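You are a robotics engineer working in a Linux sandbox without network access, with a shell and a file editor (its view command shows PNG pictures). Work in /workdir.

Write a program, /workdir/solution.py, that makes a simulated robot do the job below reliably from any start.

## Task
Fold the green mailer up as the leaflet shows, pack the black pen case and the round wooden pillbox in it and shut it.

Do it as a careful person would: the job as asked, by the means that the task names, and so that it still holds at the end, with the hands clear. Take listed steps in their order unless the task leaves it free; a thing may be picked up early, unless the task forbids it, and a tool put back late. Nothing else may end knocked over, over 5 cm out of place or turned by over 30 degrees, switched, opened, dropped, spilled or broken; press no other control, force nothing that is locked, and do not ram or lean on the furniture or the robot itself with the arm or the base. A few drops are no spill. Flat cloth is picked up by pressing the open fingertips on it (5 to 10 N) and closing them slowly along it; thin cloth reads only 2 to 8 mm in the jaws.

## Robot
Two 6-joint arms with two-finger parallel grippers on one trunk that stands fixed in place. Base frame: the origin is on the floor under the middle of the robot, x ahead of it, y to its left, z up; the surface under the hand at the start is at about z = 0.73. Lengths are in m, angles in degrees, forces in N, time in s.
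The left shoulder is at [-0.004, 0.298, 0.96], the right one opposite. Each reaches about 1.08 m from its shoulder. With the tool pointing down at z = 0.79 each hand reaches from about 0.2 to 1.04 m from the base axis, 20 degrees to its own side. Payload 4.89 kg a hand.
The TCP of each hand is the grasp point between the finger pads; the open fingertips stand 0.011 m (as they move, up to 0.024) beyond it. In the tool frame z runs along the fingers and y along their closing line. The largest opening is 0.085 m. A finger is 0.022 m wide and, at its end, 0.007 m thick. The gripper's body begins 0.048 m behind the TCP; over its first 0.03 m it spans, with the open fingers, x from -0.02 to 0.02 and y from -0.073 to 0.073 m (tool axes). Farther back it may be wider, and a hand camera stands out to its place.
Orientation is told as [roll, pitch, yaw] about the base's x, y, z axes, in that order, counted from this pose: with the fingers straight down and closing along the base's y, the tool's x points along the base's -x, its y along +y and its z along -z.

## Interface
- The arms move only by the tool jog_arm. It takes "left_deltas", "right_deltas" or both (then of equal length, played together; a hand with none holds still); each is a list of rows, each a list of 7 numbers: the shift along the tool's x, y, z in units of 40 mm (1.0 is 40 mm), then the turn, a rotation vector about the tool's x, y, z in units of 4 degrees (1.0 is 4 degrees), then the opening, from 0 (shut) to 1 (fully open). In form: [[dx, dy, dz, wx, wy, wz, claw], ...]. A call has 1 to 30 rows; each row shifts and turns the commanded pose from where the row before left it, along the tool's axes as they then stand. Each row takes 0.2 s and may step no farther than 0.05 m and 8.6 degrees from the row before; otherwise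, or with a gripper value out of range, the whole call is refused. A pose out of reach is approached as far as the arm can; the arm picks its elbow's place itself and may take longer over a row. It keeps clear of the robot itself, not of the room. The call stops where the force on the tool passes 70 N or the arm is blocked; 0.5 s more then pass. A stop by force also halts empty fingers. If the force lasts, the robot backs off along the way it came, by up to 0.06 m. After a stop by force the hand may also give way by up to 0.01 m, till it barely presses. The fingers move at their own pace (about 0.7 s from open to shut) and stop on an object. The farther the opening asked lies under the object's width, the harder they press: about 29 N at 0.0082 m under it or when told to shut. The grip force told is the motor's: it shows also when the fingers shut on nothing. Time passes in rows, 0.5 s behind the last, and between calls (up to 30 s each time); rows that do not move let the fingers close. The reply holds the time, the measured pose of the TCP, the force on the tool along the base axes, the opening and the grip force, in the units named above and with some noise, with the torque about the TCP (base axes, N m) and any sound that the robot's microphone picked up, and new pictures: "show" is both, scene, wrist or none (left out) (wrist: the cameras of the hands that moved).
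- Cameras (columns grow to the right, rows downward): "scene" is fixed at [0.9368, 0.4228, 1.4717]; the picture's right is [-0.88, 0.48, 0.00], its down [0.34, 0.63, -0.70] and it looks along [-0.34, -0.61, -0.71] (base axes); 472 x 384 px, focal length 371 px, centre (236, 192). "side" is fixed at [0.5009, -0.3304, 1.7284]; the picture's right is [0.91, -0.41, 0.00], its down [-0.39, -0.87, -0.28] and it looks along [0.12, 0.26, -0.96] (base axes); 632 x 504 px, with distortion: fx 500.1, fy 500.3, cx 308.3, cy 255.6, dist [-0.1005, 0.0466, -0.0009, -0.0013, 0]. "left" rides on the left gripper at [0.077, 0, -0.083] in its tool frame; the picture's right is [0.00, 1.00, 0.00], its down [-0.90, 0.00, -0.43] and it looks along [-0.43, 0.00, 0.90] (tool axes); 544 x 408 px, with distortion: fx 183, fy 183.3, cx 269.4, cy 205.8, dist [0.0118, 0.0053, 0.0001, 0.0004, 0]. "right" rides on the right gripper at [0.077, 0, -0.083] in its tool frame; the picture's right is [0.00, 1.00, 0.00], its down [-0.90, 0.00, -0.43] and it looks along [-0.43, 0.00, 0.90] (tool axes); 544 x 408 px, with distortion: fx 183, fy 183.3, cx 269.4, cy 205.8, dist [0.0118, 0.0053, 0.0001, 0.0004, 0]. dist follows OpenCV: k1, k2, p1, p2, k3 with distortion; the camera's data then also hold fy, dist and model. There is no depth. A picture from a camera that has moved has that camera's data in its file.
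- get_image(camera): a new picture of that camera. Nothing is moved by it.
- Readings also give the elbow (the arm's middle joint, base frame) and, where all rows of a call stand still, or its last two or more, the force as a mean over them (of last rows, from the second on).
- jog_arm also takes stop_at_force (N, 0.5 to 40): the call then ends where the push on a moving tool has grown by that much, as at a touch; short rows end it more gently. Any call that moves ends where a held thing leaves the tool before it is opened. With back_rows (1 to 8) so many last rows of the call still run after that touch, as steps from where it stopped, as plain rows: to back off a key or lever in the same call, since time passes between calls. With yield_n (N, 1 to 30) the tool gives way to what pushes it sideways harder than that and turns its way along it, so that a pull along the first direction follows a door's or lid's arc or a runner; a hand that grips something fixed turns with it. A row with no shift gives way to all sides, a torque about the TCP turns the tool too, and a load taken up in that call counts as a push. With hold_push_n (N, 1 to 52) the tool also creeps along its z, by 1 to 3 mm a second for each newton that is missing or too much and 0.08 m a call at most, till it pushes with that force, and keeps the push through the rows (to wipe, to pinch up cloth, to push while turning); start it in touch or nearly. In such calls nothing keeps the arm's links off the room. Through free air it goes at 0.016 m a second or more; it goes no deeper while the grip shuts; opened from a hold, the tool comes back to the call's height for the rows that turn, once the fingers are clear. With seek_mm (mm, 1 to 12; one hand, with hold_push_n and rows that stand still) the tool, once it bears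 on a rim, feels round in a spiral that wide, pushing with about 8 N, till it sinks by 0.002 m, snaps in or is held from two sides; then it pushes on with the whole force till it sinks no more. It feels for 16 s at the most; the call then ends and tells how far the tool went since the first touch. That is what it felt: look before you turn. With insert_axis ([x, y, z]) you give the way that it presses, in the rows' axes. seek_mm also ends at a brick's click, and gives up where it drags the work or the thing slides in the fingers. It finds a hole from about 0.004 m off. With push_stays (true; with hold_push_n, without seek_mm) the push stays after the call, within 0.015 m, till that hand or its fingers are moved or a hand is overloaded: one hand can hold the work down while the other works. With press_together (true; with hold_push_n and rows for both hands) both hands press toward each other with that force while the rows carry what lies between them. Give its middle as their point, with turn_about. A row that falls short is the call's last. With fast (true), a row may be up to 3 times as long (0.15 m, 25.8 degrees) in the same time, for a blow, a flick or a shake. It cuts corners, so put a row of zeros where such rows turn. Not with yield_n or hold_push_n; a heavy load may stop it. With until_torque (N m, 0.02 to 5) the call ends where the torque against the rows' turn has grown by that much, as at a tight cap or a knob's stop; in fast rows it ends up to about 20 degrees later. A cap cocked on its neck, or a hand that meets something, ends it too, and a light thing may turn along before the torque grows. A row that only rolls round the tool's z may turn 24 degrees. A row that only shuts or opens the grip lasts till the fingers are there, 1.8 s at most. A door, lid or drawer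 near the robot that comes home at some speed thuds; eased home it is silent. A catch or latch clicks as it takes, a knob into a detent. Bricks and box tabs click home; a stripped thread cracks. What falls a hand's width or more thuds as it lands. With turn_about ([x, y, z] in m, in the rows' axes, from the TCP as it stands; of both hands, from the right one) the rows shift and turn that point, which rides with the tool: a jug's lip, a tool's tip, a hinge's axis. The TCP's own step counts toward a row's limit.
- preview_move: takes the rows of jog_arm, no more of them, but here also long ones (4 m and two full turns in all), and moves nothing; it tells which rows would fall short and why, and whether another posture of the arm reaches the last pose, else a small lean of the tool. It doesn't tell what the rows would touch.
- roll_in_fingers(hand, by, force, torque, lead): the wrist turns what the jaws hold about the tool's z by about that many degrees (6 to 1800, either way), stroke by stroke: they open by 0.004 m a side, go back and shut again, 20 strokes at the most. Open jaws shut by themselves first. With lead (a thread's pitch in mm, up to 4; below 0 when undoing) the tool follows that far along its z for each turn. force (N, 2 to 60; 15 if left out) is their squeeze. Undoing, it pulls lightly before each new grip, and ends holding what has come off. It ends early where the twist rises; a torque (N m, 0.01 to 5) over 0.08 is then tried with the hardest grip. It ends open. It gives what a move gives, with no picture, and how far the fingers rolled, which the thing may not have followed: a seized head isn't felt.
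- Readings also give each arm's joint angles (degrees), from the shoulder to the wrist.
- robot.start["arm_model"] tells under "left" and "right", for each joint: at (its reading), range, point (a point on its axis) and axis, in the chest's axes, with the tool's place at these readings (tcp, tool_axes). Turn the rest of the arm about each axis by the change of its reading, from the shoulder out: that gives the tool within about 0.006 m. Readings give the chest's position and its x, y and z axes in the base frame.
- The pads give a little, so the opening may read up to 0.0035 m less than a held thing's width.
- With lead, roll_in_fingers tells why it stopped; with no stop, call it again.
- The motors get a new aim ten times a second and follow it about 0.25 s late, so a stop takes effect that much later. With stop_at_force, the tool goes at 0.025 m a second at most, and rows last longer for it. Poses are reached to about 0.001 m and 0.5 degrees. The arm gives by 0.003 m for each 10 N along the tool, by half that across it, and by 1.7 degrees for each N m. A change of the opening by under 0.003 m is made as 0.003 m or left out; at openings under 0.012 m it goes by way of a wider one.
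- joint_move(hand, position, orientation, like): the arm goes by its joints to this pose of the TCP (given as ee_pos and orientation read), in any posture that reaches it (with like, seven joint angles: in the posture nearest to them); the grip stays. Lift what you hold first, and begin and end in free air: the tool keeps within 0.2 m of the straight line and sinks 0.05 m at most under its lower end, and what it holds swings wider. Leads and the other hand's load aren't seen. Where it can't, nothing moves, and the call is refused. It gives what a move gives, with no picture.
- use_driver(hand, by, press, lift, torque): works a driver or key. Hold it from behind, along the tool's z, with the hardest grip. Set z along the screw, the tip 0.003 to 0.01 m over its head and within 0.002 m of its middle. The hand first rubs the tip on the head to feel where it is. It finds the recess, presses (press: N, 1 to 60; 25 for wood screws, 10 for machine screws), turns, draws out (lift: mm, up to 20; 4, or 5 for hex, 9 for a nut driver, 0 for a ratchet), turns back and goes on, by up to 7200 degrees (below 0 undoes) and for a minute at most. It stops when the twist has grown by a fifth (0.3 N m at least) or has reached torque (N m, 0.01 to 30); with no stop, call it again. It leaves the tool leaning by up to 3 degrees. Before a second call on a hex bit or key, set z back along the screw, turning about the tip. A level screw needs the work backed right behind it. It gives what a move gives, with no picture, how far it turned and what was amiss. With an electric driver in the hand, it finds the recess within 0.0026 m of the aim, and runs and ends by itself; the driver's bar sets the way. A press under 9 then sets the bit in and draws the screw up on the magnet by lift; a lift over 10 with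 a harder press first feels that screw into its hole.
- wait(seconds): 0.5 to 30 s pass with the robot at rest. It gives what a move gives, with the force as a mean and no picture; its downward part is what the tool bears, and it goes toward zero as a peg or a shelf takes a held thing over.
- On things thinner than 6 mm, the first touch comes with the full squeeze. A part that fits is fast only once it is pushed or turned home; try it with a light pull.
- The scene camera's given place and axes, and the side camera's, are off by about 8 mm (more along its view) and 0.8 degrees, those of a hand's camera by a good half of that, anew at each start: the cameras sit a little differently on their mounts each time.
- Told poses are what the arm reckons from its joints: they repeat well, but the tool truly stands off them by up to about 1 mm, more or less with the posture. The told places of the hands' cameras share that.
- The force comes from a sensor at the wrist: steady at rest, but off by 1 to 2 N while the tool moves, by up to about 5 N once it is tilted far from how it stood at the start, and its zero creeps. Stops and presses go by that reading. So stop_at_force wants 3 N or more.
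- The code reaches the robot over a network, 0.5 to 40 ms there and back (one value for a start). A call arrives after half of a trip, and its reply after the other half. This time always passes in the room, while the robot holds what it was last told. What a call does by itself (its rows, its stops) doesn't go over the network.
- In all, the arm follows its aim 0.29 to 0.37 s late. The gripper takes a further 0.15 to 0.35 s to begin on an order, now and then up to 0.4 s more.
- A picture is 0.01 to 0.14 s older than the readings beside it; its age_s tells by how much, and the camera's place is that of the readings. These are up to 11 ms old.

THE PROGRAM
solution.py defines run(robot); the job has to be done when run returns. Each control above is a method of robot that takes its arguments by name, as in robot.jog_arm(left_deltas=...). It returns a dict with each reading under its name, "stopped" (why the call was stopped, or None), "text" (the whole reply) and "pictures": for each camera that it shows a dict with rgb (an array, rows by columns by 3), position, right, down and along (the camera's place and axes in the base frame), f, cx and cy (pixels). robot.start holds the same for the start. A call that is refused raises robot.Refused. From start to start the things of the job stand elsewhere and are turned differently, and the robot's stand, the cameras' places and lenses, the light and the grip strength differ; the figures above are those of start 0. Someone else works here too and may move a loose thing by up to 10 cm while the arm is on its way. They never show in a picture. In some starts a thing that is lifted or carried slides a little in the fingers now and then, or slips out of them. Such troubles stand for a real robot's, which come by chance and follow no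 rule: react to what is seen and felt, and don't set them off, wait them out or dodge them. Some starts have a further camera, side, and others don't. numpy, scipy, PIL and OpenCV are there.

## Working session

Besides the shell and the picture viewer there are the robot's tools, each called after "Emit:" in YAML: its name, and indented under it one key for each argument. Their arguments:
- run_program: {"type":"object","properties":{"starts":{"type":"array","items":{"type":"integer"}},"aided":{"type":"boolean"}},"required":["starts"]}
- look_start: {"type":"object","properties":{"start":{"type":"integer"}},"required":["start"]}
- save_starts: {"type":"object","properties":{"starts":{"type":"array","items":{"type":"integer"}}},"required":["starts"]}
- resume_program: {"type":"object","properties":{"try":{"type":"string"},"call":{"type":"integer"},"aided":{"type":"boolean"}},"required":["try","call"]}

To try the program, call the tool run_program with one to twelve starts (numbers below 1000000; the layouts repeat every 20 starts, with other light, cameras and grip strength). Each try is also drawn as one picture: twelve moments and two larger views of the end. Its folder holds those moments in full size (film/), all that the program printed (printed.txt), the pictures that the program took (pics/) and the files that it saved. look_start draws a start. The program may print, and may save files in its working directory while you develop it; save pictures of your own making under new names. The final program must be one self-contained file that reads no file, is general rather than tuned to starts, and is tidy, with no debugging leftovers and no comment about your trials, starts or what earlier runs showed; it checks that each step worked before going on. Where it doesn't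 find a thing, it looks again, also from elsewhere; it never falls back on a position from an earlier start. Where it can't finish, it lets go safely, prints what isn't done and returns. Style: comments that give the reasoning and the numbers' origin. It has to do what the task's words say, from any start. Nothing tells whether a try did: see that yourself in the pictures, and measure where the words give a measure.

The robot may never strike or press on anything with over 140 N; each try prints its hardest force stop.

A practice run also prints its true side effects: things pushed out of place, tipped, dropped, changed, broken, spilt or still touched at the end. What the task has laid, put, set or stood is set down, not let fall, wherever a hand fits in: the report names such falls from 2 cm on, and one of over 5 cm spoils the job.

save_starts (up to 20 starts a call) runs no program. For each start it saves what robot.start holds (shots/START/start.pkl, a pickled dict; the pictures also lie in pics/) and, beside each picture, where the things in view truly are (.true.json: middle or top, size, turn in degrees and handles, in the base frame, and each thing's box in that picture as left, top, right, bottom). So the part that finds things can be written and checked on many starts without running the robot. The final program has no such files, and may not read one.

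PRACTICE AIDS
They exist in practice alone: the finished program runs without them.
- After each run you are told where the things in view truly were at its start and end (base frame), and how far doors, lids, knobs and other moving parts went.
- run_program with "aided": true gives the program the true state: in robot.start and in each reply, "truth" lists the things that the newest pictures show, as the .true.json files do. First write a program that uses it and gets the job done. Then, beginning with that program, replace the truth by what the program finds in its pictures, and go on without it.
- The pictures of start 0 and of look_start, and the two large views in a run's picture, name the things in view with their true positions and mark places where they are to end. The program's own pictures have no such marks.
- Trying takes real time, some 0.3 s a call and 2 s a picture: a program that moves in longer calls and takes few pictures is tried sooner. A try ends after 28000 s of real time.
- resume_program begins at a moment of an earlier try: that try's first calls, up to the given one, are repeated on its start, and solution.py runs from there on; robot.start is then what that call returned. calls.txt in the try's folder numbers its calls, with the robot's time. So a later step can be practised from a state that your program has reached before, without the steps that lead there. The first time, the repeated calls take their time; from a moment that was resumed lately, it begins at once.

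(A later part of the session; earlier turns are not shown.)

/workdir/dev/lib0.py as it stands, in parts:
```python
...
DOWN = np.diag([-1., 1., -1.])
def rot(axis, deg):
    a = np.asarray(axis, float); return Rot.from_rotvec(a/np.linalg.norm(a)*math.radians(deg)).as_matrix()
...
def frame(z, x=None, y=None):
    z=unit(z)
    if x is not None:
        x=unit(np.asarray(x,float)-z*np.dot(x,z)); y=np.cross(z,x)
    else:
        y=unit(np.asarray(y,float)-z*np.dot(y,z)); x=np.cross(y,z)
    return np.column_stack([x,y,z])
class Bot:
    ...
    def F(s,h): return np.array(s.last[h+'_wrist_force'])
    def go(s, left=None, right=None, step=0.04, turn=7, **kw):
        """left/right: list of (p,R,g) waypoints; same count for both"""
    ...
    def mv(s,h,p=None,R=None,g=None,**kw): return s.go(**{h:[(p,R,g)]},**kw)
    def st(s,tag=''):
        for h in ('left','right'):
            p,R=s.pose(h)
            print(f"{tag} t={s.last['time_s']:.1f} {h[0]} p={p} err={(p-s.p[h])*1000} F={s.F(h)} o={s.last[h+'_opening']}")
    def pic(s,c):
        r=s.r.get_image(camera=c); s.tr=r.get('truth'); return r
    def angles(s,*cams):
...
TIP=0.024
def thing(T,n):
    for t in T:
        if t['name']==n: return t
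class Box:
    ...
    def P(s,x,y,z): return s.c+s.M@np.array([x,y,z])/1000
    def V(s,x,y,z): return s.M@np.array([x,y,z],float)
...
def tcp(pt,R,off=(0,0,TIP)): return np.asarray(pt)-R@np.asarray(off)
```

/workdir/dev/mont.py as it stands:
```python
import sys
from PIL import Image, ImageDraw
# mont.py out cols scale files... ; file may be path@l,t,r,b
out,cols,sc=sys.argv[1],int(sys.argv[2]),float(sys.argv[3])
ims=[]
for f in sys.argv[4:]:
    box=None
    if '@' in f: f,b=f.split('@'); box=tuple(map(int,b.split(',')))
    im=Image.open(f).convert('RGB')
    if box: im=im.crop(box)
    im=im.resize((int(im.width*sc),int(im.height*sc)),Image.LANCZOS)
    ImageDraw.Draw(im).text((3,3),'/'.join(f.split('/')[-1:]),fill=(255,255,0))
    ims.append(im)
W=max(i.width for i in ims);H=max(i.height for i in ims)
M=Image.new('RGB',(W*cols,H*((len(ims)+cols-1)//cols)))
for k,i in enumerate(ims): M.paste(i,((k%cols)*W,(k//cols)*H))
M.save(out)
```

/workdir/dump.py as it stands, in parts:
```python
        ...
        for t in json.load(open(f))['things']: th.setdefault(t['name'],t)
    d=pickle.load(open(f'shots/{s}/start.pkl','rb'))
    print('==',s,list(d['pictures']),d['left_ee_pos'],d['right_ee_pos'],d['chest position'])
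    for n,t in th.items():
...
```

```bash
cd /workdir/dev && cat > e4.py <<'E'
def run(robot):
    b=Bot(robot)
    m=thing(robot.start['truth'],'green mailer'); B=Box(m['centre'],m['yaw'])
    RL=rot(B.V(0,1,0),-25)@DOWN
    b.go(left=[(tcp(B.P(0,40,60),RL),RL,0)],right=[([0.33,-0.2,0.85],DOWN,0)])
    b.mv('left',tcp(B.P(0,40,10),RL))
    b.mv('left',tcp(B.P(0,40,0),RL)); print(b.F('left'))
    b.mv('left',tcp(B.P(0,25,0),RL),step=0.005); print(b.F('left'))
    o=b.angles('side'); B=Box(*o['base'][:2])
    R=rot(B.V(1,0,0),45)@DOWN
    off=(-0.011,0,TIP); X=40
    def at(a,r=58,dn=1.5):
        a=math.radians(a)
        return tcp(B.P(X,-56.5-r*math.cos(a)-dn*math.sin(a),1.5+r*math.sin(a)-dn*math.cos(a)),R,off)
    b.mv('right',tcp(B.P(X,-150,-15),R,off),R)
    b.mv('right',at(-10)); F0=b.F('right'); print(F0)
    prev=-10
    for a in (10,30,60,90,110,130):
        if a==90: 
            b.mv('left',tcp(B.P(-60,55,10),RL));b.mv('left',tcp(B.P(-60,55,0),RL))
        b.go(right=[(at(x),R,0) for x in np.arange(prev+5,a+1,5)]+[(None,None,None)]*3)
        print(a,b.F('right')-F0); b.angles('right')
        b.go(right=[(at(x),R,0) for x in np.arange(a-5,max(a-61,-11),-5)]); prev=max(a-60,-10)
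        b.angles('right')
    b.last=robot.wait(seconds=10); b.angles('right')
    b.last=robot.wait(seconds=20); b.angles('right','side')
E
cat lib0.py e4.py > ../solution.py
```

```text
(no output)
```

Emit:
run_program:
  starts: [17]
  aided: true

```text
start 17: the program ran to its end; ended at 81 s after 38 calls; force stops 0; side effects: order box is still touched; order box back is still touched; picture: runs/008_start17/film.png
truly, at the start (base frame, m): green mailer middle [0.522, -0.023, 0.731], turned -88.0 degrees; black pen case middle [0.785, -0.282, 0.739], turned 151.0 degrees; green mailer inside top [0.526, -0.023, 0.733], turned -88.0 degrees; round wooden pillbox middle [0.658, -0.239, 0.74], turned 148.0 degrees; green mailer left outer wall middle [0.519, 0.103, 0.731], turned to -0.0 degrees (shut 90.0, open 0.0); green mailer left back ear middle [0.606, 0.095, 0.731], turned to 0.0 degrees (shut 90.0, open 0.0); green mailer left wall top middle [0.518, 0.139, 0.731], turned to 0.0 degrees (shut 90.0, open 0.0); green mailer back wall middle [0.611, -0.02, 0.731], turned to -0.0 degrees (shut 90.0, open 0.0); green mailer left inner wall middle [0.517, 0.174, 0.731], turned to 0.0 degrees (shut 90.0, open 0.0); green mailer left front ear middle [0.431, 0.09, 0.731], turned to -0.0 degrees (shut 90.0, open 0.0); green mailer left lid wing middle [0.696, 0.088, 0.731], turned to 0.0 degrees (shut 90.0, open 0.0); green mailer front wall middle [0.433, -0.025, 0.731], turned to -0.0 degrees (shut 90.0, open 0.0); green mailer lid middle [0.698, -0.018, 0.731], turned to -0.0 degrees (shut 90.0, open 0.0); green mailer right back ear middle [0.613, -0.135, 0.731], turned to 0.0 degrees (shut 90.0, open 0.0); green mailer right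 outer wall middle [0.525, -0.149, 0.731], turned to -0.0 degrees (shut 90.0, open 0.0); green mailer right inner wall middle [0.527, -0.22, 0.731], turned to 0.0 degrees (shut 90.0, open 0.0)
truly, at the end (base frame, m): green mailer middle [0.52, -0.017, 0.731], turned -84.0 degrees; black pen case middle [0.785, -0.282, 0.739], turned 151.0 degrees; green mailer inside top [0.524, -0.017, 0.733], turned -84.0 degrees; round wooden pillbox middle [0.658, -0.239, 0.74], turned 148.0 degrees; green mailer left back ear middle [0.596, 0.106, 0.732], turned to 0.1 degrees (shut 90.0, open 0.0); green mailer front wall middle [0.437, -0.026, 0.748], turned to 30.4 degrees (shut 90.0, open 0.0); green mailer back wall middle [0.609, -0.008, 0.731], turned to -0.0 degrees (shut 90.0, open 0.0); green mailer left outer wall middle [0.507, 0.108, 0.732], turned to 0.6 degrees (shut 90.0, open 0.0); green mailer right front ear middle [0.449, -0.14, 0.747], turned to -0.0 degrees (shut 90.0, open 0.0); green mailer left wall top middle [0.504, 0.144, 0.732], turned to -0.0 degrees (shut 90.0, open 0.0); green mailer left lid wing middle [0.685, 0.106, 0.732], turned to 0.0 degrees (shut 90.0, open 0.0); green mailer lid middle [0.696, 0.001, 0.732], turned to 0.0 degrees (shut 90.0, open 0.0); green mailer left front ear middle [0.426, 0.089, 0.747], turned to -0.0 degrees (shut 90.0, open 0.0); green mailer left inner wall middle [0.5, 0.179, 0.733], turned to -0.0 degrees (shut 90.0, open 0.0); green mailer right outer wall middle [0.533, -0.143, 0.732], turned to 0.1 degrees (shut 90.0, open 0.0); green mailer right wall top middle [0.537, -0.178, 0.732], turned to -0.0 degrees (shut 90.0, open 0.0)
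truly, parts that move: green mailer left outer wall turns from 90 (shut) to 0 (open) degrees: -0 at the start, -0 to 1.5 on the way, 0.6 at the end; green mailer left back ear turns from 90 (shut) to 0 (open) degrees: 0 at the start, 0 to 0.1 on the way, 0.1 at the end; green mailer left wall top turns from 90 (shut) to 0 (open) degrees: 0 at the start, 0 to 0 on the way, -0 at the end; green mailer back wall turns from 90 (shut) to 0 (open) degrees: -0 at the start, -0 to 7.2 on the way, -0 at the end; green mailer left inner wall turns from 90 (shut) to 0 (open) degrees: 0 at the start, 0 to 0 on the way, -0 at the end; green mailer left front ear turns from 90 (shut) to 0 (open) degrees: -0 at the start, -0 to -0 on the way, -0 at the end; green mailer left lid wing turns from 90 (shut) to 0 (open) degrees: 0 at the start, 0 to 0 on the way, 0 at the end; green mailer front wall turns from 90 (shut) to 0 (open) degrees: -0 at the start, -0 to 64.3 on the way, 30.4 at the end
[-2.1  1.9  8.5]
[2.1 2.  6.9]
{'base': ([0.512, -0.024, 0.731], -88.0, 0)}
[-3.5  0.8  0.2]
10 [ 0.1  0.1 -2.7]
{'back wall': 3.0, 'base': ([0.512, -0.024, 0.734], -88.0, 3), 'front wall': 8.8}
{'base': ([0.512, -0.024, 0.731], -88.0, 0), 'front wall': 1.8}
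30 [-3.5 -1.6 -2.9]
{'back wall': 6.0, 'base': ([0.512, -0.024, 0.737], -88.0, 6), 'front wall': 18.8, 'left outer wall': 1.0, 'right outer wall': 1.0}
{'base': ([0.512, -0.024, 0.731], -88.0, 0), 'front wall': 6.0, 'left outer wall': 0.8, 'right outer wall': 0.8}
60 [-1.9 -1.6 -0.6]
{'back wall': 4.3, 'base': ([0.513, -0.024, 0.736], -88.0, 4), 'front wall': 51.6, 'left outer wall': 0.9, 'right outer wall': 0.9}
{'base': ([0.512, -0.024, 0.731], -88.0, 0), 'front wall': 23.8, 'left outer wall': 0.8, 'right outer wall': 0.8}
90 [-2.3 -2.2 -1. ]
{'back wall': 7.2, 'base': ([0.522, -0.018, 0.739], -84.0, 7), 'front wall': 64.3, 'left outer wall': 1.5}
{'base': ([0.521, -0.017, 0.731], -84.0, 0), 'front wall': 30.4, 'left outer wall': 0.6}
110 [ 1.8 -0.5 -0.2]
{'base': ([0.521, -0.017, 0.731], -84.0, 0), 'front wall': 30.4, 'left outer wall': 0.6}
{'base': ([0.52, -0.017, 0.731], -84.0, 0), 'front wall': 30.4, 'left outer wall': 0.6}
130 [ 1.9 -0.1  0.2]
{'base': ([0.52, -0.017, 0.731], -84.0, 0), 'front wall': 30.4, 'left outer wall': 0.6}
{'base': ([0.52, -0.017, 0.731], -84.0, 0), 'front wall': 30.4, 'left outer wall': 0.6}
{'base': ([0.52, -0.017, 0.731], -84.0, 0), 'front wall': 30.4, 'left outer wall': 0.6}
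{'base': ([0.52, -0.017, 0.731], -84.0, 0), 'front wall': 30.4, 'left outer wall': 0.6}
```

```bash
cd /workdir/dev && cat > e4.py <<'E'
def run(robot):
    b=Bot(robot)
    m=thing(robot.start['truth'],'green mailer'); B=Box(m['centre'],m['yaw'])
    RL=rot(B.V(0,1,0),-35)@DOWN
    b.go(left=[(tcp(B.P(0,20,60),RL),RL,0)],right=[([0.33,-0.2,0.85],DOWN,0)])
    b.mv('left',tcp(B.P(0,28,10),RL))
    b.mv('left',tcp(B.P(0,28,-3),RL)); print(b.F('left'))
    b.mv('left',tcp(B.P(0,18,-4),RL),step=0.005); print(b.F('left'))
    o=b.angles('side'); B=Box(*o['base'][:2])
    off=(-0.011,0,TIP); X=60
    def at(a,r=55,dn=1.5):
        R=rot(B.V(0,1,0),15)@rot(B.V(1,0,0),np.interp(a,[30,90,180],[45,15,0]))@DOWN
        a=math.radians(a)
        return tcp(B.P(X,-56.5-r*math.cos(a)-dn*math.sin(a),1.5+r*math.sin(a)-dn*math.cos(a)),R,off),R,0
    R=at(0)[1]
    b.mv('right',tcp(B.P(X,-150,-15),R,off),R)
    b.go(right=[at(-10)]); F0=b.F('right'); print(F0)
    prev=-10
    for a in (90,110,130,150,165,175):
        b.go(right=[at(x) for x in np.arange(prev+5,a+1,5)]+[(None,None,None)]*3)
        F1=b.F('right'); b.angles('right')
        prev=a/2-15
        b.go(right=[at(x) for x in np.linspace(a-5,prev,12)]+[(None,None,None)]*3)
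        print(a,F1,b.F('right'));b.angles('right')
    b.last=robot.wait(seconds=20); b.angles('right','side')
E
cat lib0.py e4.py > ../solution.py
```

```text
(no output)
```

Emit:
run_program:
  starts: [17]
  aided: true

```text
start 17: the program ran to its end; ended at 82 s after 34 calls; force stops 0; side effects: order box is still touched; picture: runs/009_start17/film.png
truly, at the start (base frame, m): green mailer middle [0.522, -0.023, 0.731], turned -88.0 degrees; black pen case middle [0.785, -0.282, 0.739], turned 151.0 degrees; green mailer inside top [0.526, -0.023, 0.733], turned -88.0 degrees; round wooden pillbox middle [0.658, -0.239, 0.74], turned 148.0 degrees; green mailer left outer wall middle [0.519, 0.103, 0.731], turned to -0.0 degrees (shut 90.0, open 0.0); green mailer left back ear middle [0.606, 0.095, 0.731], turned to 0.0 degrees (shut 90.0, open 0.0); green mailer left wall top middle [0.518, 0.139, 0.731], turned to 0.0 degrees (shut 90.0, open 0.0); green mailer back wall middle [0.611, -0.02, 0.731], turned to -0.0 degrees (shut 90.0, open 0.0); green mailer left inner wall middle [0.517, 0.174, 0.731], turned to 0.0 degrees (shut 90.0, open 0.0); green mailer left front ear middle [0.431, 0.09, 0.731], turned to -0.0 degrees (shut 90.0, open 0.0); green mailer left lid wing middle [0.696, 0.088, 0.731], turned to 0.0 degrees (shut 90.0, open 0.0); green mailer front wall middle [0.433, -0.025, 0.731], turned to -0.0 degrees (shut 90.0, open 0.0); green mailer lid middle [0.698, -0.018, 0.731], turned to -0.0 degrees (shut 90.0, open 0.0); green mailer right back ear middle [0.613, -0.135, 0.731], turned to 0.0 degrees (shut 90.0, open 0.0); green mailer right outer wall middle [0.525, -0.149, 0.731], turned to -0.0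 degrees (shut 90.0, open 0.0); green mailer right inner wall middle [0.527, -0.22, 0.731], turned to 0.0 degrees (shut 90.0, open 0.0)
truly, at the end (base frame, m): green mailer middle [0.517, -0.023, 0.731], turned -88.0 degrees; black pen case middle [0.785, -0.282, 0.739], turned 151.0 degrees; green mailer inside top [0.521, -0.023, 0.733], turned -88.0 degrees; round wooden pillbox middle [0.658, -0.239, 0.74], turned 148.0 degrees; green mailer right front ear middle [0.451, -0.136, 0.763], turned to -35.8 degrees (shut 90.0, open 0.0); green mailer back wall middle [0.606, -0.019, 0.731], turned to 0.0 degrees (shut 90.0, open 0.0); green mailer front wall middle [0.461, -0.025, 0.764], turned to 92.1 degrees (shut 90.0, open 0.0); green mailer left outer wall middle [0.512, 0.103, 0.731], turned to 0.0 degrees (shut 90.0, open 0.0); green mailer left back ear middle [0.6, 0.096, 0.732], turned to 0.0 degrees (shut 90.0, open 0.0); green mailer right outer wall middle [0.521, -0.149, 0.732], turned to 0.0 degrees (shut 90.0, open 0.0); green mailer left front ear middle [0.441, 0.084, 0.763], turned to -39.6 degrees (shut 90.0, open 0.0); green mailer right back ear middle [0.609, -0.134, 0.732], turned to 0.0 degrees (shut 90.0, open 0.0); green mailer right wall top middle [0.523, -0.185, 0.732], turned to -0.0 degrees (shut 90.0, open 0.0); green mailer left wall top middle [0.51, 0.139, 0.732], turned to 0.0 degrees (shut 90.0, open 0.0); green mailer lid middle [0.693, -0.016, 0.731], turned to -0.0 degrees (shut 90.0, open 0.0); green mailer right inner wall middle [0.524, -0.22, 0.732], turned to -0.0 degrees (shut 90.0, open 0.0)
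truly, parts that move: green mailer left outer wall turns from 90 (shut) to 0 (open) degrees: -0 at the start, -0 to -0 on the way, 0 at the end; green mailer left back ear turns from 90 (shut) to 0 (open) degrees: 0 at the start, 0 to 0 on the way, 0 at the end; green mailer left wall top turns from 90 (shut) to 0 (open) degrees: 0 at the start, 0 to 0 on the way, 0 at the end; green mailer back wall turns from 90 (shut) to 0 (open) degrees: -0 at the start, -0 to -0 on the way, 0 at the end; green mailer left inner wall turns from 90 (shut) to 0 (open) degrees: 0 at the start, 0 to 0 on the way, 0 at the end; green mailer left front ear turns from 90 (shut) to 0 (open) degrees: -0 at the start, -76.8 to -0 on the way, -39.6 at the end; green mailer left lid wing turns from 90 (shut) to 0 (open) degrees: 0 at the start, 0 to 0 on the way, 0 at the end; green mailer front wall turns from 90 (shut) to 0 (open) degrees: -0 at the start, -0 to 160.8 on the way, 92.1 at the end
[-3.6  1.4 15.4]
[ 5.7  1.7 16. ]
{'base': ([0.516, -0.022, 0.731], -88.0, 0)}
[-7.3  0.3 -1.3]
{'base': ([0.517, -0.023, 0.731], -88.0, 0), 'front wall': 91.0}
90 [-3.8  0.6 -0.3] [-1.1  0.4  0.2]
{'base': ([0.517, -0.023, 0.731], -88.0, 0), 'front wall': 45.7}
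{'base': ([0.517, -0.023, 0.731], -88.0, 0), 'front wall': 110.8}
110 [-3.9  0.8  0.4] [-1.1  0.7  0. ]
{'base': ([0.517, -0.023, 0.731], -88.0, 0), 'front wall': 56.5}
{'base': ([0.517, -0.023, 0.731], -88.0, 0), 'front wall': 130.0}
130 [-3.1  1.4  2. ] [-0.7  0.8  0.3]
{'base': ([0.517, -0.023, 0.731], -88.0, 0), 'front wall': 67.5}
{'base': ([0.517, -0.023, 0.731], -88.0, 0), 'front wall': 147.2, 'left front ear': -27.9, 'right front ear': -27.9}
150 [-5.9  0.8 10.7] [-0.5  0.8 -0.3]
{'base': ([0.517, -0.023, 0.731], -88.0, 0), 'front wall': 78.4, 'left front ear': -10.1, 'right front ear': -10.1}
{'base': ([0.517, -0.023, 0.731], -88.0, 0), 'front wall': 159.5, 'left front ear': -72.5, 'right front ear': -67.9}
165 [-4.5  3.3 17.2] [-1.   0.2 -0.1]
{'base': ([0.517, -0.023, 0.731], -88.0, 0), 'front wall': 87.3, 'left front ear': -35.3, 'right front ear': -33.5}
{'base': ([0.517, -0.023, 0.731], -88.0, 0), 'front wall': 160.8, 'left front ear': -76.8, 'right front ear': -67.6}
175 [-13.5   3.6  32.3] [-0.7  0.1 -0.3]
{'base': ([0.517, -0.023, 0.731], -88.0, 0), 'front wall': 92.1, 'left front ear': -39.6, 'right front ear': -35.8}
{'base': ([0.517, -0.023, 0.731], -88.0, 0), 'front wall': 92.1, 'left front ear': -39.6, 'right front ear': -35.8}
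```

```bash
cd /workdir/dev && python3 - <<'E'
s=open('e4.py').read()
i=s.index('    for a in (90,110')
s=s[:i]+'''    for a,w in ((130,0),(130,0),(130,0),(130,20),(135,0),(138,0),(141,0)):
        b.go(right=[at(x) for x in np.linspace(prev+5,a,16)]+[(None,None,None)]*2)
        F1=b.F('right'); b.angles('right')
        if w: b.last=robot.wait(seconds=w); print('dwell',b.F('right'))
        prev=50
        b.go(right=[at(x) for x in np.linspace(a-5,prev,10)])
        print(a,F1,b.F('right'));b.angles('right')
'''
open('e5.py','w').write(s)
E
cat lib0.py e5.py > ../solution.py
```

```text
(no output)
```

Emit:
run_program:
  starts: [17]
  aided: true

```text
start 17: the program ran to its end; ended at 78 s after 36 calls; force stops 0; side effects: order box is still touched; picture: runs/010_start17/film.png
truly, at the start (base frame, m): green mailer middle [0.522, -0.023, 0.731], turned -88.0 degrees; black pen case middle [0.785, -0.282, 0.739], turned 151.0 degrees; green mailer inside top [0.526, -0.023, 0.733], turned -88.0 degrees; round wooden pillbox middle [0.658, -0.239, 0.74], turned 148.0 degrees; green mailer left outer wall middle [0.519, 0.103, 0.731], turned to -0.0 degrees (shut 90.0, open 0.0); green mailer left back ear middle [0.606, 0.095, 0.731], turned to 0.0 degrees (shut 90.0, open 0.0); green mailer left wall top middle [0.518, 0.139, 0.731], turned to 0.0 degrees (shut 90.0, open 0.0); green mailer back wall middle [0.611, -0.02, 0.731], turned to -0.0 degrees (shut 90.0, open 0.0); green mailer left inner wall middle [0.517, 0.174, 0.731], turned to 0.0 degrees (shut 90.0, open 0.0); green mailer left front ear middle [0.431, 0.09, 0.731], turned to -0.0 degrees (shut 90.0, open 0.0); green mailer left lid wing middle [0.696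, 0.088, 0.731], turned to 0.0 degrees (shut 90.0, open 0.0); green mailer front wall middle [0.433, -0.025, 0.731], turned to -0.0 degrees (shut 90.0, open 0.0); green mailer lid middle [0.698, -0.018, 0.731], turned to -0.0 degrees (shut 90.0, open 0.0); green mailer right back ear middle [0.613, -0.135, 0.731], turned to 0.0 degrees (shut 90.0, open 0.0); green mailer right outer wall middle [0.525, -0.149, 0.731], turned to -0.0 degrees (shut 90.0, open 0.0); green mailer right inner wall middle [0.527, -0.22, 0.731], turned to 0.0 degrees (shut 90.0, open 0.0)
truly, at the end (base frame, m): green mailer middle [0.517, -0.023, 0.731], turned -88.0 degrees; black pen case middle [0.785, -0.282, 0.739], turned 151.0 degrees; green mailer inside top [0.521, -0.022, 0.733], turned -88.0 degrees; round wooden pillbox middle [0.658, -0.239, 0.74], turned 148.0 degrees; green mailer back wall middle [0.606, -0.019, 0.731], turned to 0.0 degrees (shut 90.0, open 0.0); green mailer right front ear middle [0.46, -0.14, 0.762], turned to -1.0 degrees (shut 90.0, open 0.0); green mailer front wall middle [0.456, -0.025, 0.763], turned to 80.6 degrees (shut 90.0, open 0.0); green mailer left outer wall middle [0.512, 0.103, 0.732], turned to 0.0 degrees (shut 90.0, open 0.0); green mailer left back ear middle [0.6, 0.096, 0.732], turned to 0.0 degrees (shut 90.0, open 0.0); green mailer left front ear middle [0.451, 0.09, 0.762], turned to -1.0 degrees (shut 90.0, open 0.0); green mailer right outer wall middle [0.522, -0.148, 0.732], turned to 0.0 degrees (shut 90.0, open 0.0); green mailer right back ear middle [0.61, -0.134, 0.732], turned to 0.0 degrees (shut 90.0, open 0.0); green mailer left wall top middle [0.511, 0.139, 0.732], turned to -0.0 degrees (shut 90.0, open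 0.0); green mailer lid middle [0.694, -0.015, 0.731], turned to -0.0 degrees (shut 90.0, open 0.0); green mailer right wall top middle [0.524, -0.184, 0.732], turned to -0.0 degrees (shut 90.0, open 0.0); green mailer left lid wing middle [0.69, 0.09, 0.732], turned to 0.0 degrees (shut 90.0, open 0.0)
truly, parts that move: green mailer left outer wall turns from 90 (shut) to 0 (open) degrees: -0 at the start, -0 to -0 on the way, 0 at the end; green mailer left back ear turns from 90 (shut) to 0 (open) degrees: 0 at the start, 0 to 0 on the way, 0 at the end; green mailer left wall top turns from 90 (shut) to 0 (open) degrees: 0 at the start, 0 to 0 on the way, -0 at the end; green mailer back wall turns from 90 (shut) to 0 (open) degrees: -0 at the start, -0 to -0 on the way, 0 at the end; green mailer left inner wall turns from 90 (shut) to 0 (open) degrees: 0 at the start, 0 to 0 on the way, 0 at the end; green mailer left front ear turns from 90 (shut) to 0 (open) degrees: -0 at the start, -9.2 to -0 on the way, -1 at the end; green mailer left lid wing turns from 90 (shut) to 0 (open) degrees: 0 at the start, 0 to 0 on the way, 0 at the end; green mailer front wall turns from 90 (shut) to 0 (open) degrees: -0 at the start, -0 to 139.5 on the way, 80.6 at the end
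[-3.7  1.9 15.7]
[ 6.   2.7 16.6]
{'base': ([0.517, -0.022, 0.731], -88.0, 0)}
[-7.5  0.8 -1.5]
{'base': ([0.518, -0.022, 0.731], -88.0, 0), 'front wall': 128.9}
130 [-2.6  0.6  2.8] [-0.3  0.3  0.2]
{'base': ([0.518, -0.022, 0.731], -88.0, 0), 'front wall': 65.9}
{'base': ([0.518, -0.022, 0.731], -88.0, 0), 'front wall': 129.2}
130 [-2.2  0.5  2.5] [-0.8  0.8 -0.1]
{'base': ([0.518, -0.022, 0.731], -88.0, 0), 'front wall': 70.0}
{'base': ([0.518, -0.022, 0.731], -88.0, 0), 'front wall': 129.4}
130 [-2.8 -0.3  1.6] [-1.1  0.5  0.4]
{'base': ([0.518, -0.022, 0.731], -88.0, 0), 'front wall': 72.4}
{'base': ([0.518, -0.022, 0.731], -88.0, 0), 'front wall': 129.4}
dwell [-2.3  0.8  1.9]
130 [-2.2  2.3  2.7] [-1.   1.2  0.2]
{'base': ([0.517, -0.022, 0.731], -88.0, 0), 'front wall': 76.7}
{'base': ([0.517, -0.022, 0.731], -88.0, 0), 'front wall': 134.4}
135 [-1.8  1.   3.6] [-1.3  0.2 -0.5]
{'base': ([0.517, -0.022, 0.731], -88.0, 0), 'front wall': 78.0}
{'base': ([0.517, -0.023, 0.731], -88.0, 0), 'front wall': 136.9, 'left front ear': -4.0, 'right front ear': -4.0}
138 [-4.1  0.9  4.3] [-0.5  0.7  0.2]
{'base': ([0.517, -0.023, 0.731], -88.0, 0), 'front wall': 79.2, 'left front ear': -1.2, 'right front ear': -1.2}
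{'base': ([0.517, -0.023, 0.731], -88.0, 0), 'front wall': 139.5, 'left front ear': -9.2, 'right front ear': -9.2}
141 [-4.5  1.2  5.5] [-0.8  1.   0.1]
{'base': ([0.517, -0.023, 0.731], -88.0, 0), 'front wall': 80.6, 'left front ear': -1.0, 'right front ear': -1.0}
```

```bash
cd /workdir; cat > dev/cam.py <<'E'
import numpy as np, cv2
def project(pic,P):
    d=np.asarray(P,float)-pic['position']
    z=d@pic['along']; zz=np.maximum(z,1e-6); x=d@pic['right']/zz; y=d@pic['down']/zz
    r2=x*x+y*y
    ok=(z>0.02)&(r2<4)
    if 'dist' in pic:
        k1,k2,p1,p2,k3=pic['dist']; s=1+k1*r2+k2*r2**2+k3*r2**3
        x,y=x*s+2*p1*x*y+p2*(r2+2*x*x), y*s+p1*(r2+2*y*y)+2*p2*x*y
    u=pic['f']*x+pic['cx']; v=pic.get('fy',pic['f'])*y+pic['cy']
    return np.where(ok,u,-1e4),np.where(ok,v,-1e4)
def top(pic,x0,x1,y0,y1,res,z=0.73):
    X,Y=np.meshgrid(np.arange(x1,x0,-res),np.arange(y1,y0,-res),indexing='ij')
    u,v=project(pic,np.dstack([X,Y,np.full_like(X,z)]))
    return cv2.remap(pic['rgb'],u.astype(np.float32),v.astype(np.float32),cv2.INTER_LINEAR)
E
python3 - <<'E'
import sys; sys.path.insert(0,'dev')
from cam import *; import pickle
ims=[]
for s in range(20):
    d=pickle.load(open(f'shots/{s}/start.pkl','rb'))
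    im=top(d['pictures']['side'],0.2,1.3,-0.75,0.65,0.0037)
    for x in (0.4,0.6,0.8,1.0): cv2.line(im,(0,int((1.3-x)/0.0037)),(1000,int((1.3-x)/0.0037)),(255,255,0),1)
    cv2.line(im,(int(.65/.0037),0),(int(.65/.0037),1000),(255,255,0),1)
    cv2.putText(im,str(s),(3,20),0,0.7,(255,0,0),2); ims.append(im)
cv2.imwrite('a.png',np.vstack([np.hstack(ims[i*5:i*5+5]) for i in range(4)])[:,:,::-1])
E
```

```text
(no output)
```

View /workdir/a.png

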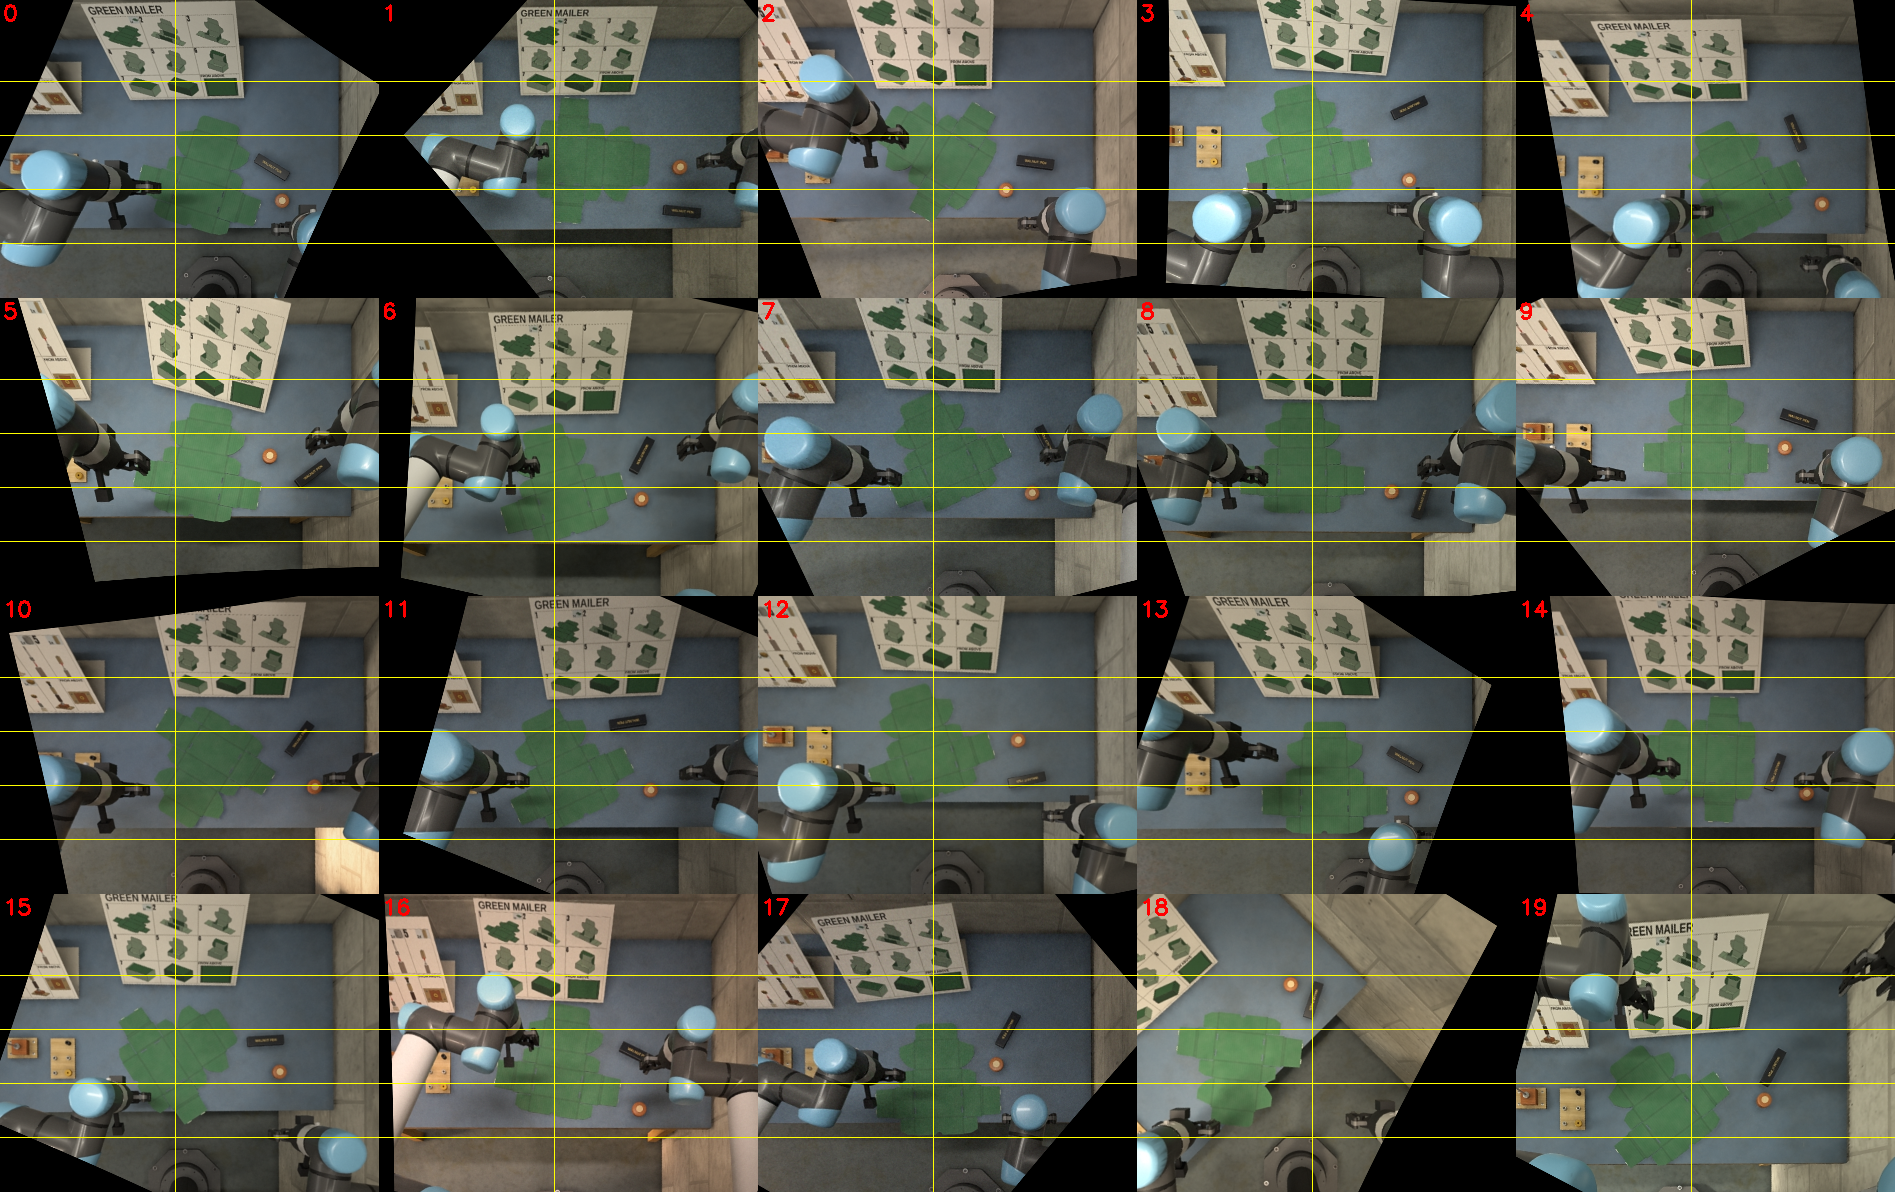

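```bash
cd /workdir
cd dev && python3 - <<'E'
s=open('e4.py').read()
i=s.index('    for a in (90,110')
s=s[:i].replace("np.interp(a,[30,90,180],[45,15,0])","45").replace("rot(B.V(0,1,0),15)@rot","rot").replace("tcp(B.P(0,28,-3)","tcp(B.P(0,28,-6)").replace("B.P(0,18,-4)","B.P(0,18,-6)")+'''    def Fm():
        b.last=robot.wait(seconds=1.0); return b.F('right')
    F0=Fm()
    for a in (3,6,10,15,25,40,60,80,100,90,80,70,62,56,50,56,62,70,80,90):
        b.go(right=[at(x) for x in np.linspace(prev,a,int(abs(a-prev)//5)+2)[1:]]); prev=a
        F=B.M.T@(Fm()-F0); an=math.radians(a)
        print(a,'Fn %.2f Ft %.2f'%(-(F[1]*math.sin(an)+F[2]*math.cos(an)), -F[1]*math.cos(an)+F[2]*math.sin(an)),end=' '); b.angles('right')
    b.go(right=[at(30)]);print(Fm()-F0)
    b.go(left=[([0.6,0.05,1.0],DOWN,0)],right=[([0.45,-0.2,1.0],DOWN,1)])
    # right camera looks along +y at the left hand
    Rc=rot([1,0,0],64.5)@rot([0,0,1],-90)@DOWN
    Rc=frame([0,0.9,-0.43],x=[0,-0.43,-0.9]) if 0 else frame([0,0.9,0.43],x=[0,-0.43,0.9])
    Rc=frame([0,1,0],x=[0,0,1])
    b.mv('right',[0.6,-0.06,0.96],Rc); b.st(); b.pic('right')
    b.mv('left',None,rot([0,0,1],90)@DOWN); b.st(); b.pic('right')
    b.mv('left',None,None,1); b.st(); b.pic('right')
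'''
open('e6.py','w').write(s)
E
cat lib0.py e6.py > ../solution.py
```

```text
(no output)
```

Emit:
run_program:
  starts: [17]
  aided: true

```text
start 17: the program ran to its end; ended at 80 s after 77 calls; force stops 0; side effects: none; picture: runs/011_start17/film.png
truly, at the start (base frame, m): green mailer middle [0.522, -0.023, 0.731], turned -88.0 degrees; black pen case middle [0.785, -0.282, 0.739], turned 151.0 degrees; green mailer inside top [0.526, -0.023, 0.733], turned -88.0 degrees; round wooden pillbox middle [0.658, -0.239, 0.74], turned 148.0 degrees; green mailer left outer wall middle [0.519, 0.103, 0.731], turned to -0.0 degrees (shut 90.0, open 0.0); green mailer left back ear middle [0.606, 0.095, 0.731], turned to 0.0 degrees (shut 90.0, open 0.0); green mailer left wall top middle [0.518, 0.139, 0.731], turned to 0.0 degrees (shut 90.0, open 0.0); green mailer back wall middle [0.611, -0.02, 0.731], turned to -0.0 degrees (shut 90.0, open 0.0); green mailer left inner wall middle [0.517, 0.174, 0.731], turned to 0.0 degrees (shut 90.0, open 0.0); green mailer left front ear middle [0.431, 0.09, 0.731], turned to -0.0 degrees (shut 90.0, open 0.0); green mailer left lid wing middle [0.696, 0.088, 0.731], turned to 0.0 degrees (shut 90.0, open 0.0); green mailer front wall middle [0.433, -0.025, 0.731], turned to -0.0 degrees (shut 90.0, open 0.0); green mailer lid middle [0.698, -0.018, 0.731], turned to -0.0 degrees (shut 90.0, open 0.0); green mailer right back ear middle [0.613, -0.135, 0.731], turned to 0.0 degrees (shut 90.0, open 0.0); green mailer right outer wall middle [0.525, -0.149, 0.731], turned to -0.0 degrees (shut 90.0, open 0.0); green mailer right inner wall middle [0.527, -0.22, 0.731], turned to 0.0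 degrees (shut 90.0, open 0.0)
truly, at the end (base frame, m): green mailer middle [0.52, -0.022, 0.732], turned -88.0 degrees; black pen case middle [0.785, -0.282, 0.739], turned 151.0 degrees; green mailer inside top [0.524, -0.022, 0.733], turned -88.0 degrees; round wooden pillbox middle [0.658, -0.239, 0.74], turned 148.0 degrees; green mailer back wall middle [0.609, -0.018, 0.732], turned to -0.0 degrees (shut 90.0, open 0.0); green mailer right back ear middle [0.612, -0.133, 0.732], turned to 0.0 degrees (shut 90.0, open 0.0); green mailer lid middle [0.696, -0.015, 0.732], turned to 0.0 degrees (shut 90.0, open 0.0); green mailer right lid wing middle [0.7, -0.121, 0.732], turned to 0.0 degrees (shut 90.0, open 0.0); green mailer right outer wall middle [0.525, -0.148, 0.732], turned to -0.0 degrees (shut 90.0, open 0.0); green mailer front wall middle [0.444, -0.025, 0.757], turned to 52.7 degrees (shut 90.0, open 0.0); green mailer right wall top middle [0.526, -0.183, 0.732], turned to 0.0 degrees (shut 90.0, open 0.0); green mailer right front ear middle [0.449, -0.14, 0.756], turned to 0.0 degrees (shut 90.0, open 0.0); green mailer left back ear middle [0.603, 0.097, 0.732], turned to 0.0 degrees (shut 90.0, open 0.0); green mailer right inner wall middle [0.527, -0.219, 0.732], turned to 0.0 degrees (shut 90.0, open 0.0); green mailer left lid wing middle [0.692, 0.091, 0.732], turned to 0.0 degrees (shut 90.0, open 0.0); green mailer tuck flap middle [0.78, -0.012, 0.732], turned to -0.0 degrees (shut 90.0, open 0.0)
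truly, parts that move: green mailer left outer wall turns from 90 (shut) to 0 (open) degrees: -0 at the start, -0 to -0 on the way, 0 at the end; green mailer left back ear turns from 90 (shut) to 0 (open) degrees: 0 at the start, 0 to 0 on the way, 0 at the end; green mailer left wall top turns from 90 (shut) to 0 (open) degrees: 0 at the start, 0 to 0 on the way, -0 at the end; green mailer back wall turns from 90 (shut) to 0 (open) degrees: -0 at the start, -0 to -0 on the way, -0 at the end; green mailer left inner wall turns from 90 (shut) to 0 (open) degrees: 0 at the start, 0 to 0 on the way, 0 at the end; green mailer left front ear turns from 90 (shut) to 0 (open) degrees: -0 at the start, -0 to -0 on the way, 0 at the end; green mailer left lid wing turns from 90 (shut) to 0 (open) degrees: 0 at the start, 0 to 0 on the way, 0 at the end; green mailer front wall turns from 90 (shut) to 0 (open) degrees: -0 at the start, -0 to 100.7 on the way, 52.7 at the end
[-4.   0.8 23.5]
[ 7.8  1.4 21.1]
{'base': ([0.518, -0.023, 0.731], -88.0, 0)}
[-5.3  0.4 -0.1]
3 Fn 3.79 Ft -2.20 {'base': ([0.518, -0.023, 0.731], -88.0, 0), 'front wall': 13.0}
6 Fn 3.53 Ft -2.76 {'base': ([0.518, -0.023, 0.731], -88.0, 0), 'front wall': 15.7}
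10 Fn 2.98 Ft -2.65 {'base': ([0.518, -0.023, 0.731], -88.0, 0), 'front wall': 18.8}
15 Fn 2.99 Ft -2.38 {'base': ([0.517, -0.023, 0.731], -88.0, 0), 'front wall': 22.7}
25 Fn 1.96 Ft -3.12 {'base': ([0.517, -0.023, 0.731], -88.0, 0), 'front wall': 32.1}
40 Fn 1.68 Ft -2.82 {'base': ([0.517, -0.023, 0.731], -88.0, 0), 'front wall': 44.5}
60 Fn 0.48 Ft -0.53 {'base': ([0.517, -0.023, 0.731], -88.0, 0), 'front wall': 62.2}
80 Fn -0.26 Ft -0.96 {'base': ([0.517, -0.023, 0.731], -88.0, 0), 'front wall': 82.0}
100 Fn -0.33 Ft -0.25 {'base': ([0.517, -0.023, 0.731], -88.0, 0), 'front wall': 100.7}
90 Fn -2.05 Ft 0.90 {'base': ([0.517, -0.023, 0.731], -88.0, 0), 'front wall': 91.7}
80 Fn -2.44 Ft -0.63 {'base': ([0.517, -0.023, 0.731], -88.0, 0), 'front wall': 81.7}
70 Fn -2.89 Ft -1.37 {'base': ([0.517, -0.023, 0.731], -88.0, 0), 'front wall': 72.4}
62 Fn -2.47 Ft -1.77 {'base': ([0.517, -0.023, 0.731], -88.0, 0), 'front wall': 65.1}
56 Fn -2.50 Ft -1.81 {'base': ([0.517, -0.023, 0.731], -88.0, 0), 'front wall': 59.8}
50 Fn -3.04 Ft -2.16 {'base': ([0.517, -0.023, 0.731], -88.0, 0), 'front wall': 54.2}
56 Fn -1.62 Ft -2.42 {'base': ([0.517, -0.023, 0.731], -88.0, 0), 'front wall': 58.9}
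62 Fn -1.22 Ft -1.33 {'base': ([0.517, -0.023, 0.731], -88.0, 0), 'front wall': 64.7}
70 Fn -1.57 Ft -1.53 {'base': ([0.517, -0.023, 0.731], -88.0, 0), 'front wall': 73.0}
80 Fn -1.66 Ft -0.50 {'base': ([0.517, -0.023, 0.731], -88.0, 0), 'front wall': 81.8}
90 Fn -1.07 Ft -0.40 {'base': ([0.517, -0.023, 0.731], -88.0, 0), 'front wall': 91.1}
[ 3.6 -0.2  0.1]
 t=74.9 l p=[0.5999 0.0499 1.0004] err=[-0.1 -0.1  0.4] F=[-0.3  0.2 -0.5] o=0.0
 t=74.9 r p=[ 0.6105 -0.0673  0.9554] err=[10.5 -7.3 -4.6] F=[-2.8 -0.5 -1.3] o=0.0848
 t=78.2 l p=[0.6    0.0499 1.0006] err=[ 0.  -0.1  0.6] F=[0.2 0.2 0. ] o=0.0
 t=78.2 r p=[ 0.6105 -0.0674  0.9555] err=[10.5 -7.4 -4.5] F=[-2.6 -0.7 -1. ] o=0.0848
 t=80.1 l p=[0.6    0.0499 1.0006] err=[ 0.  -0.1  0.6] F=[0.2 0.4 0.2] o=0.0848
 t=80.1 r p=[ 0.6105 -0.0674  0.9555] err=[10.5 -7.4 -4.5] F=[-2.4 -0.8 -1.2] o=0.0848
```

```bash
cd /workdir
cat > dev/io_.py <<'E'
import json,numpy as np,cv2
def load(f):
    p=json.load(open(f[:-4]+'.json'))
    for k in ('position','right','down','along','dist'):
        if k in p: p[k]=np.array(p[k],float)
    p['rgb']=cv2.imread(f)[:,:,::-1].copy(); return p
E
python3 - <<'E'
import sys,glob; sys.path.insert(0,'dev')
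from cam import *; from io_ import *
ims=[]
for f in sorted(glob.glob('runs/011_start17/pics/*right.png'))[-3:]:
    p=load(f); res=0.0005
    Z,X=np.meshgrid(np.arange(0.26,-0.04,-res),np.arange(-0.12,0.12,res),indexing='ij')
    u,v=project(p,np.dstack([0.6+X,np.full_like(X,0.05),1.0005+Z]))
    im=cv2.remap(p['rgb'],u.astype(np.float32),v.astype(np.float32),cv2.INTER_CUBIC)
    im=(255*(im/255.)**0.55).astype(np.uint8)
    for z in range(-40,261,20): cv2.line(im,(0,int((260-z)*2)),(480,int((260-z)*2)),(255,255,0) if z else (255,0,0),1); cv2.putText(im,str(z),(0,int((260-z)*2)),0,.4,(255,0,0))
    for x in range(-120,121,20): cv2.line(im,((x+120)*2,0),((x+120)*2,600),(255,255,0) if x else (255,0,0),1)
    ims.append(im); print(p['position'])
cv2.imwrite('a.png',np.hstack(ims)[:,:,::-1])
E
```

```text
[ 0.6147 -0.1498  1.0317]
[ 0.6148 -0.1501  1.032 ]
[ 0.6148 -0.1501  1.032 ]
```

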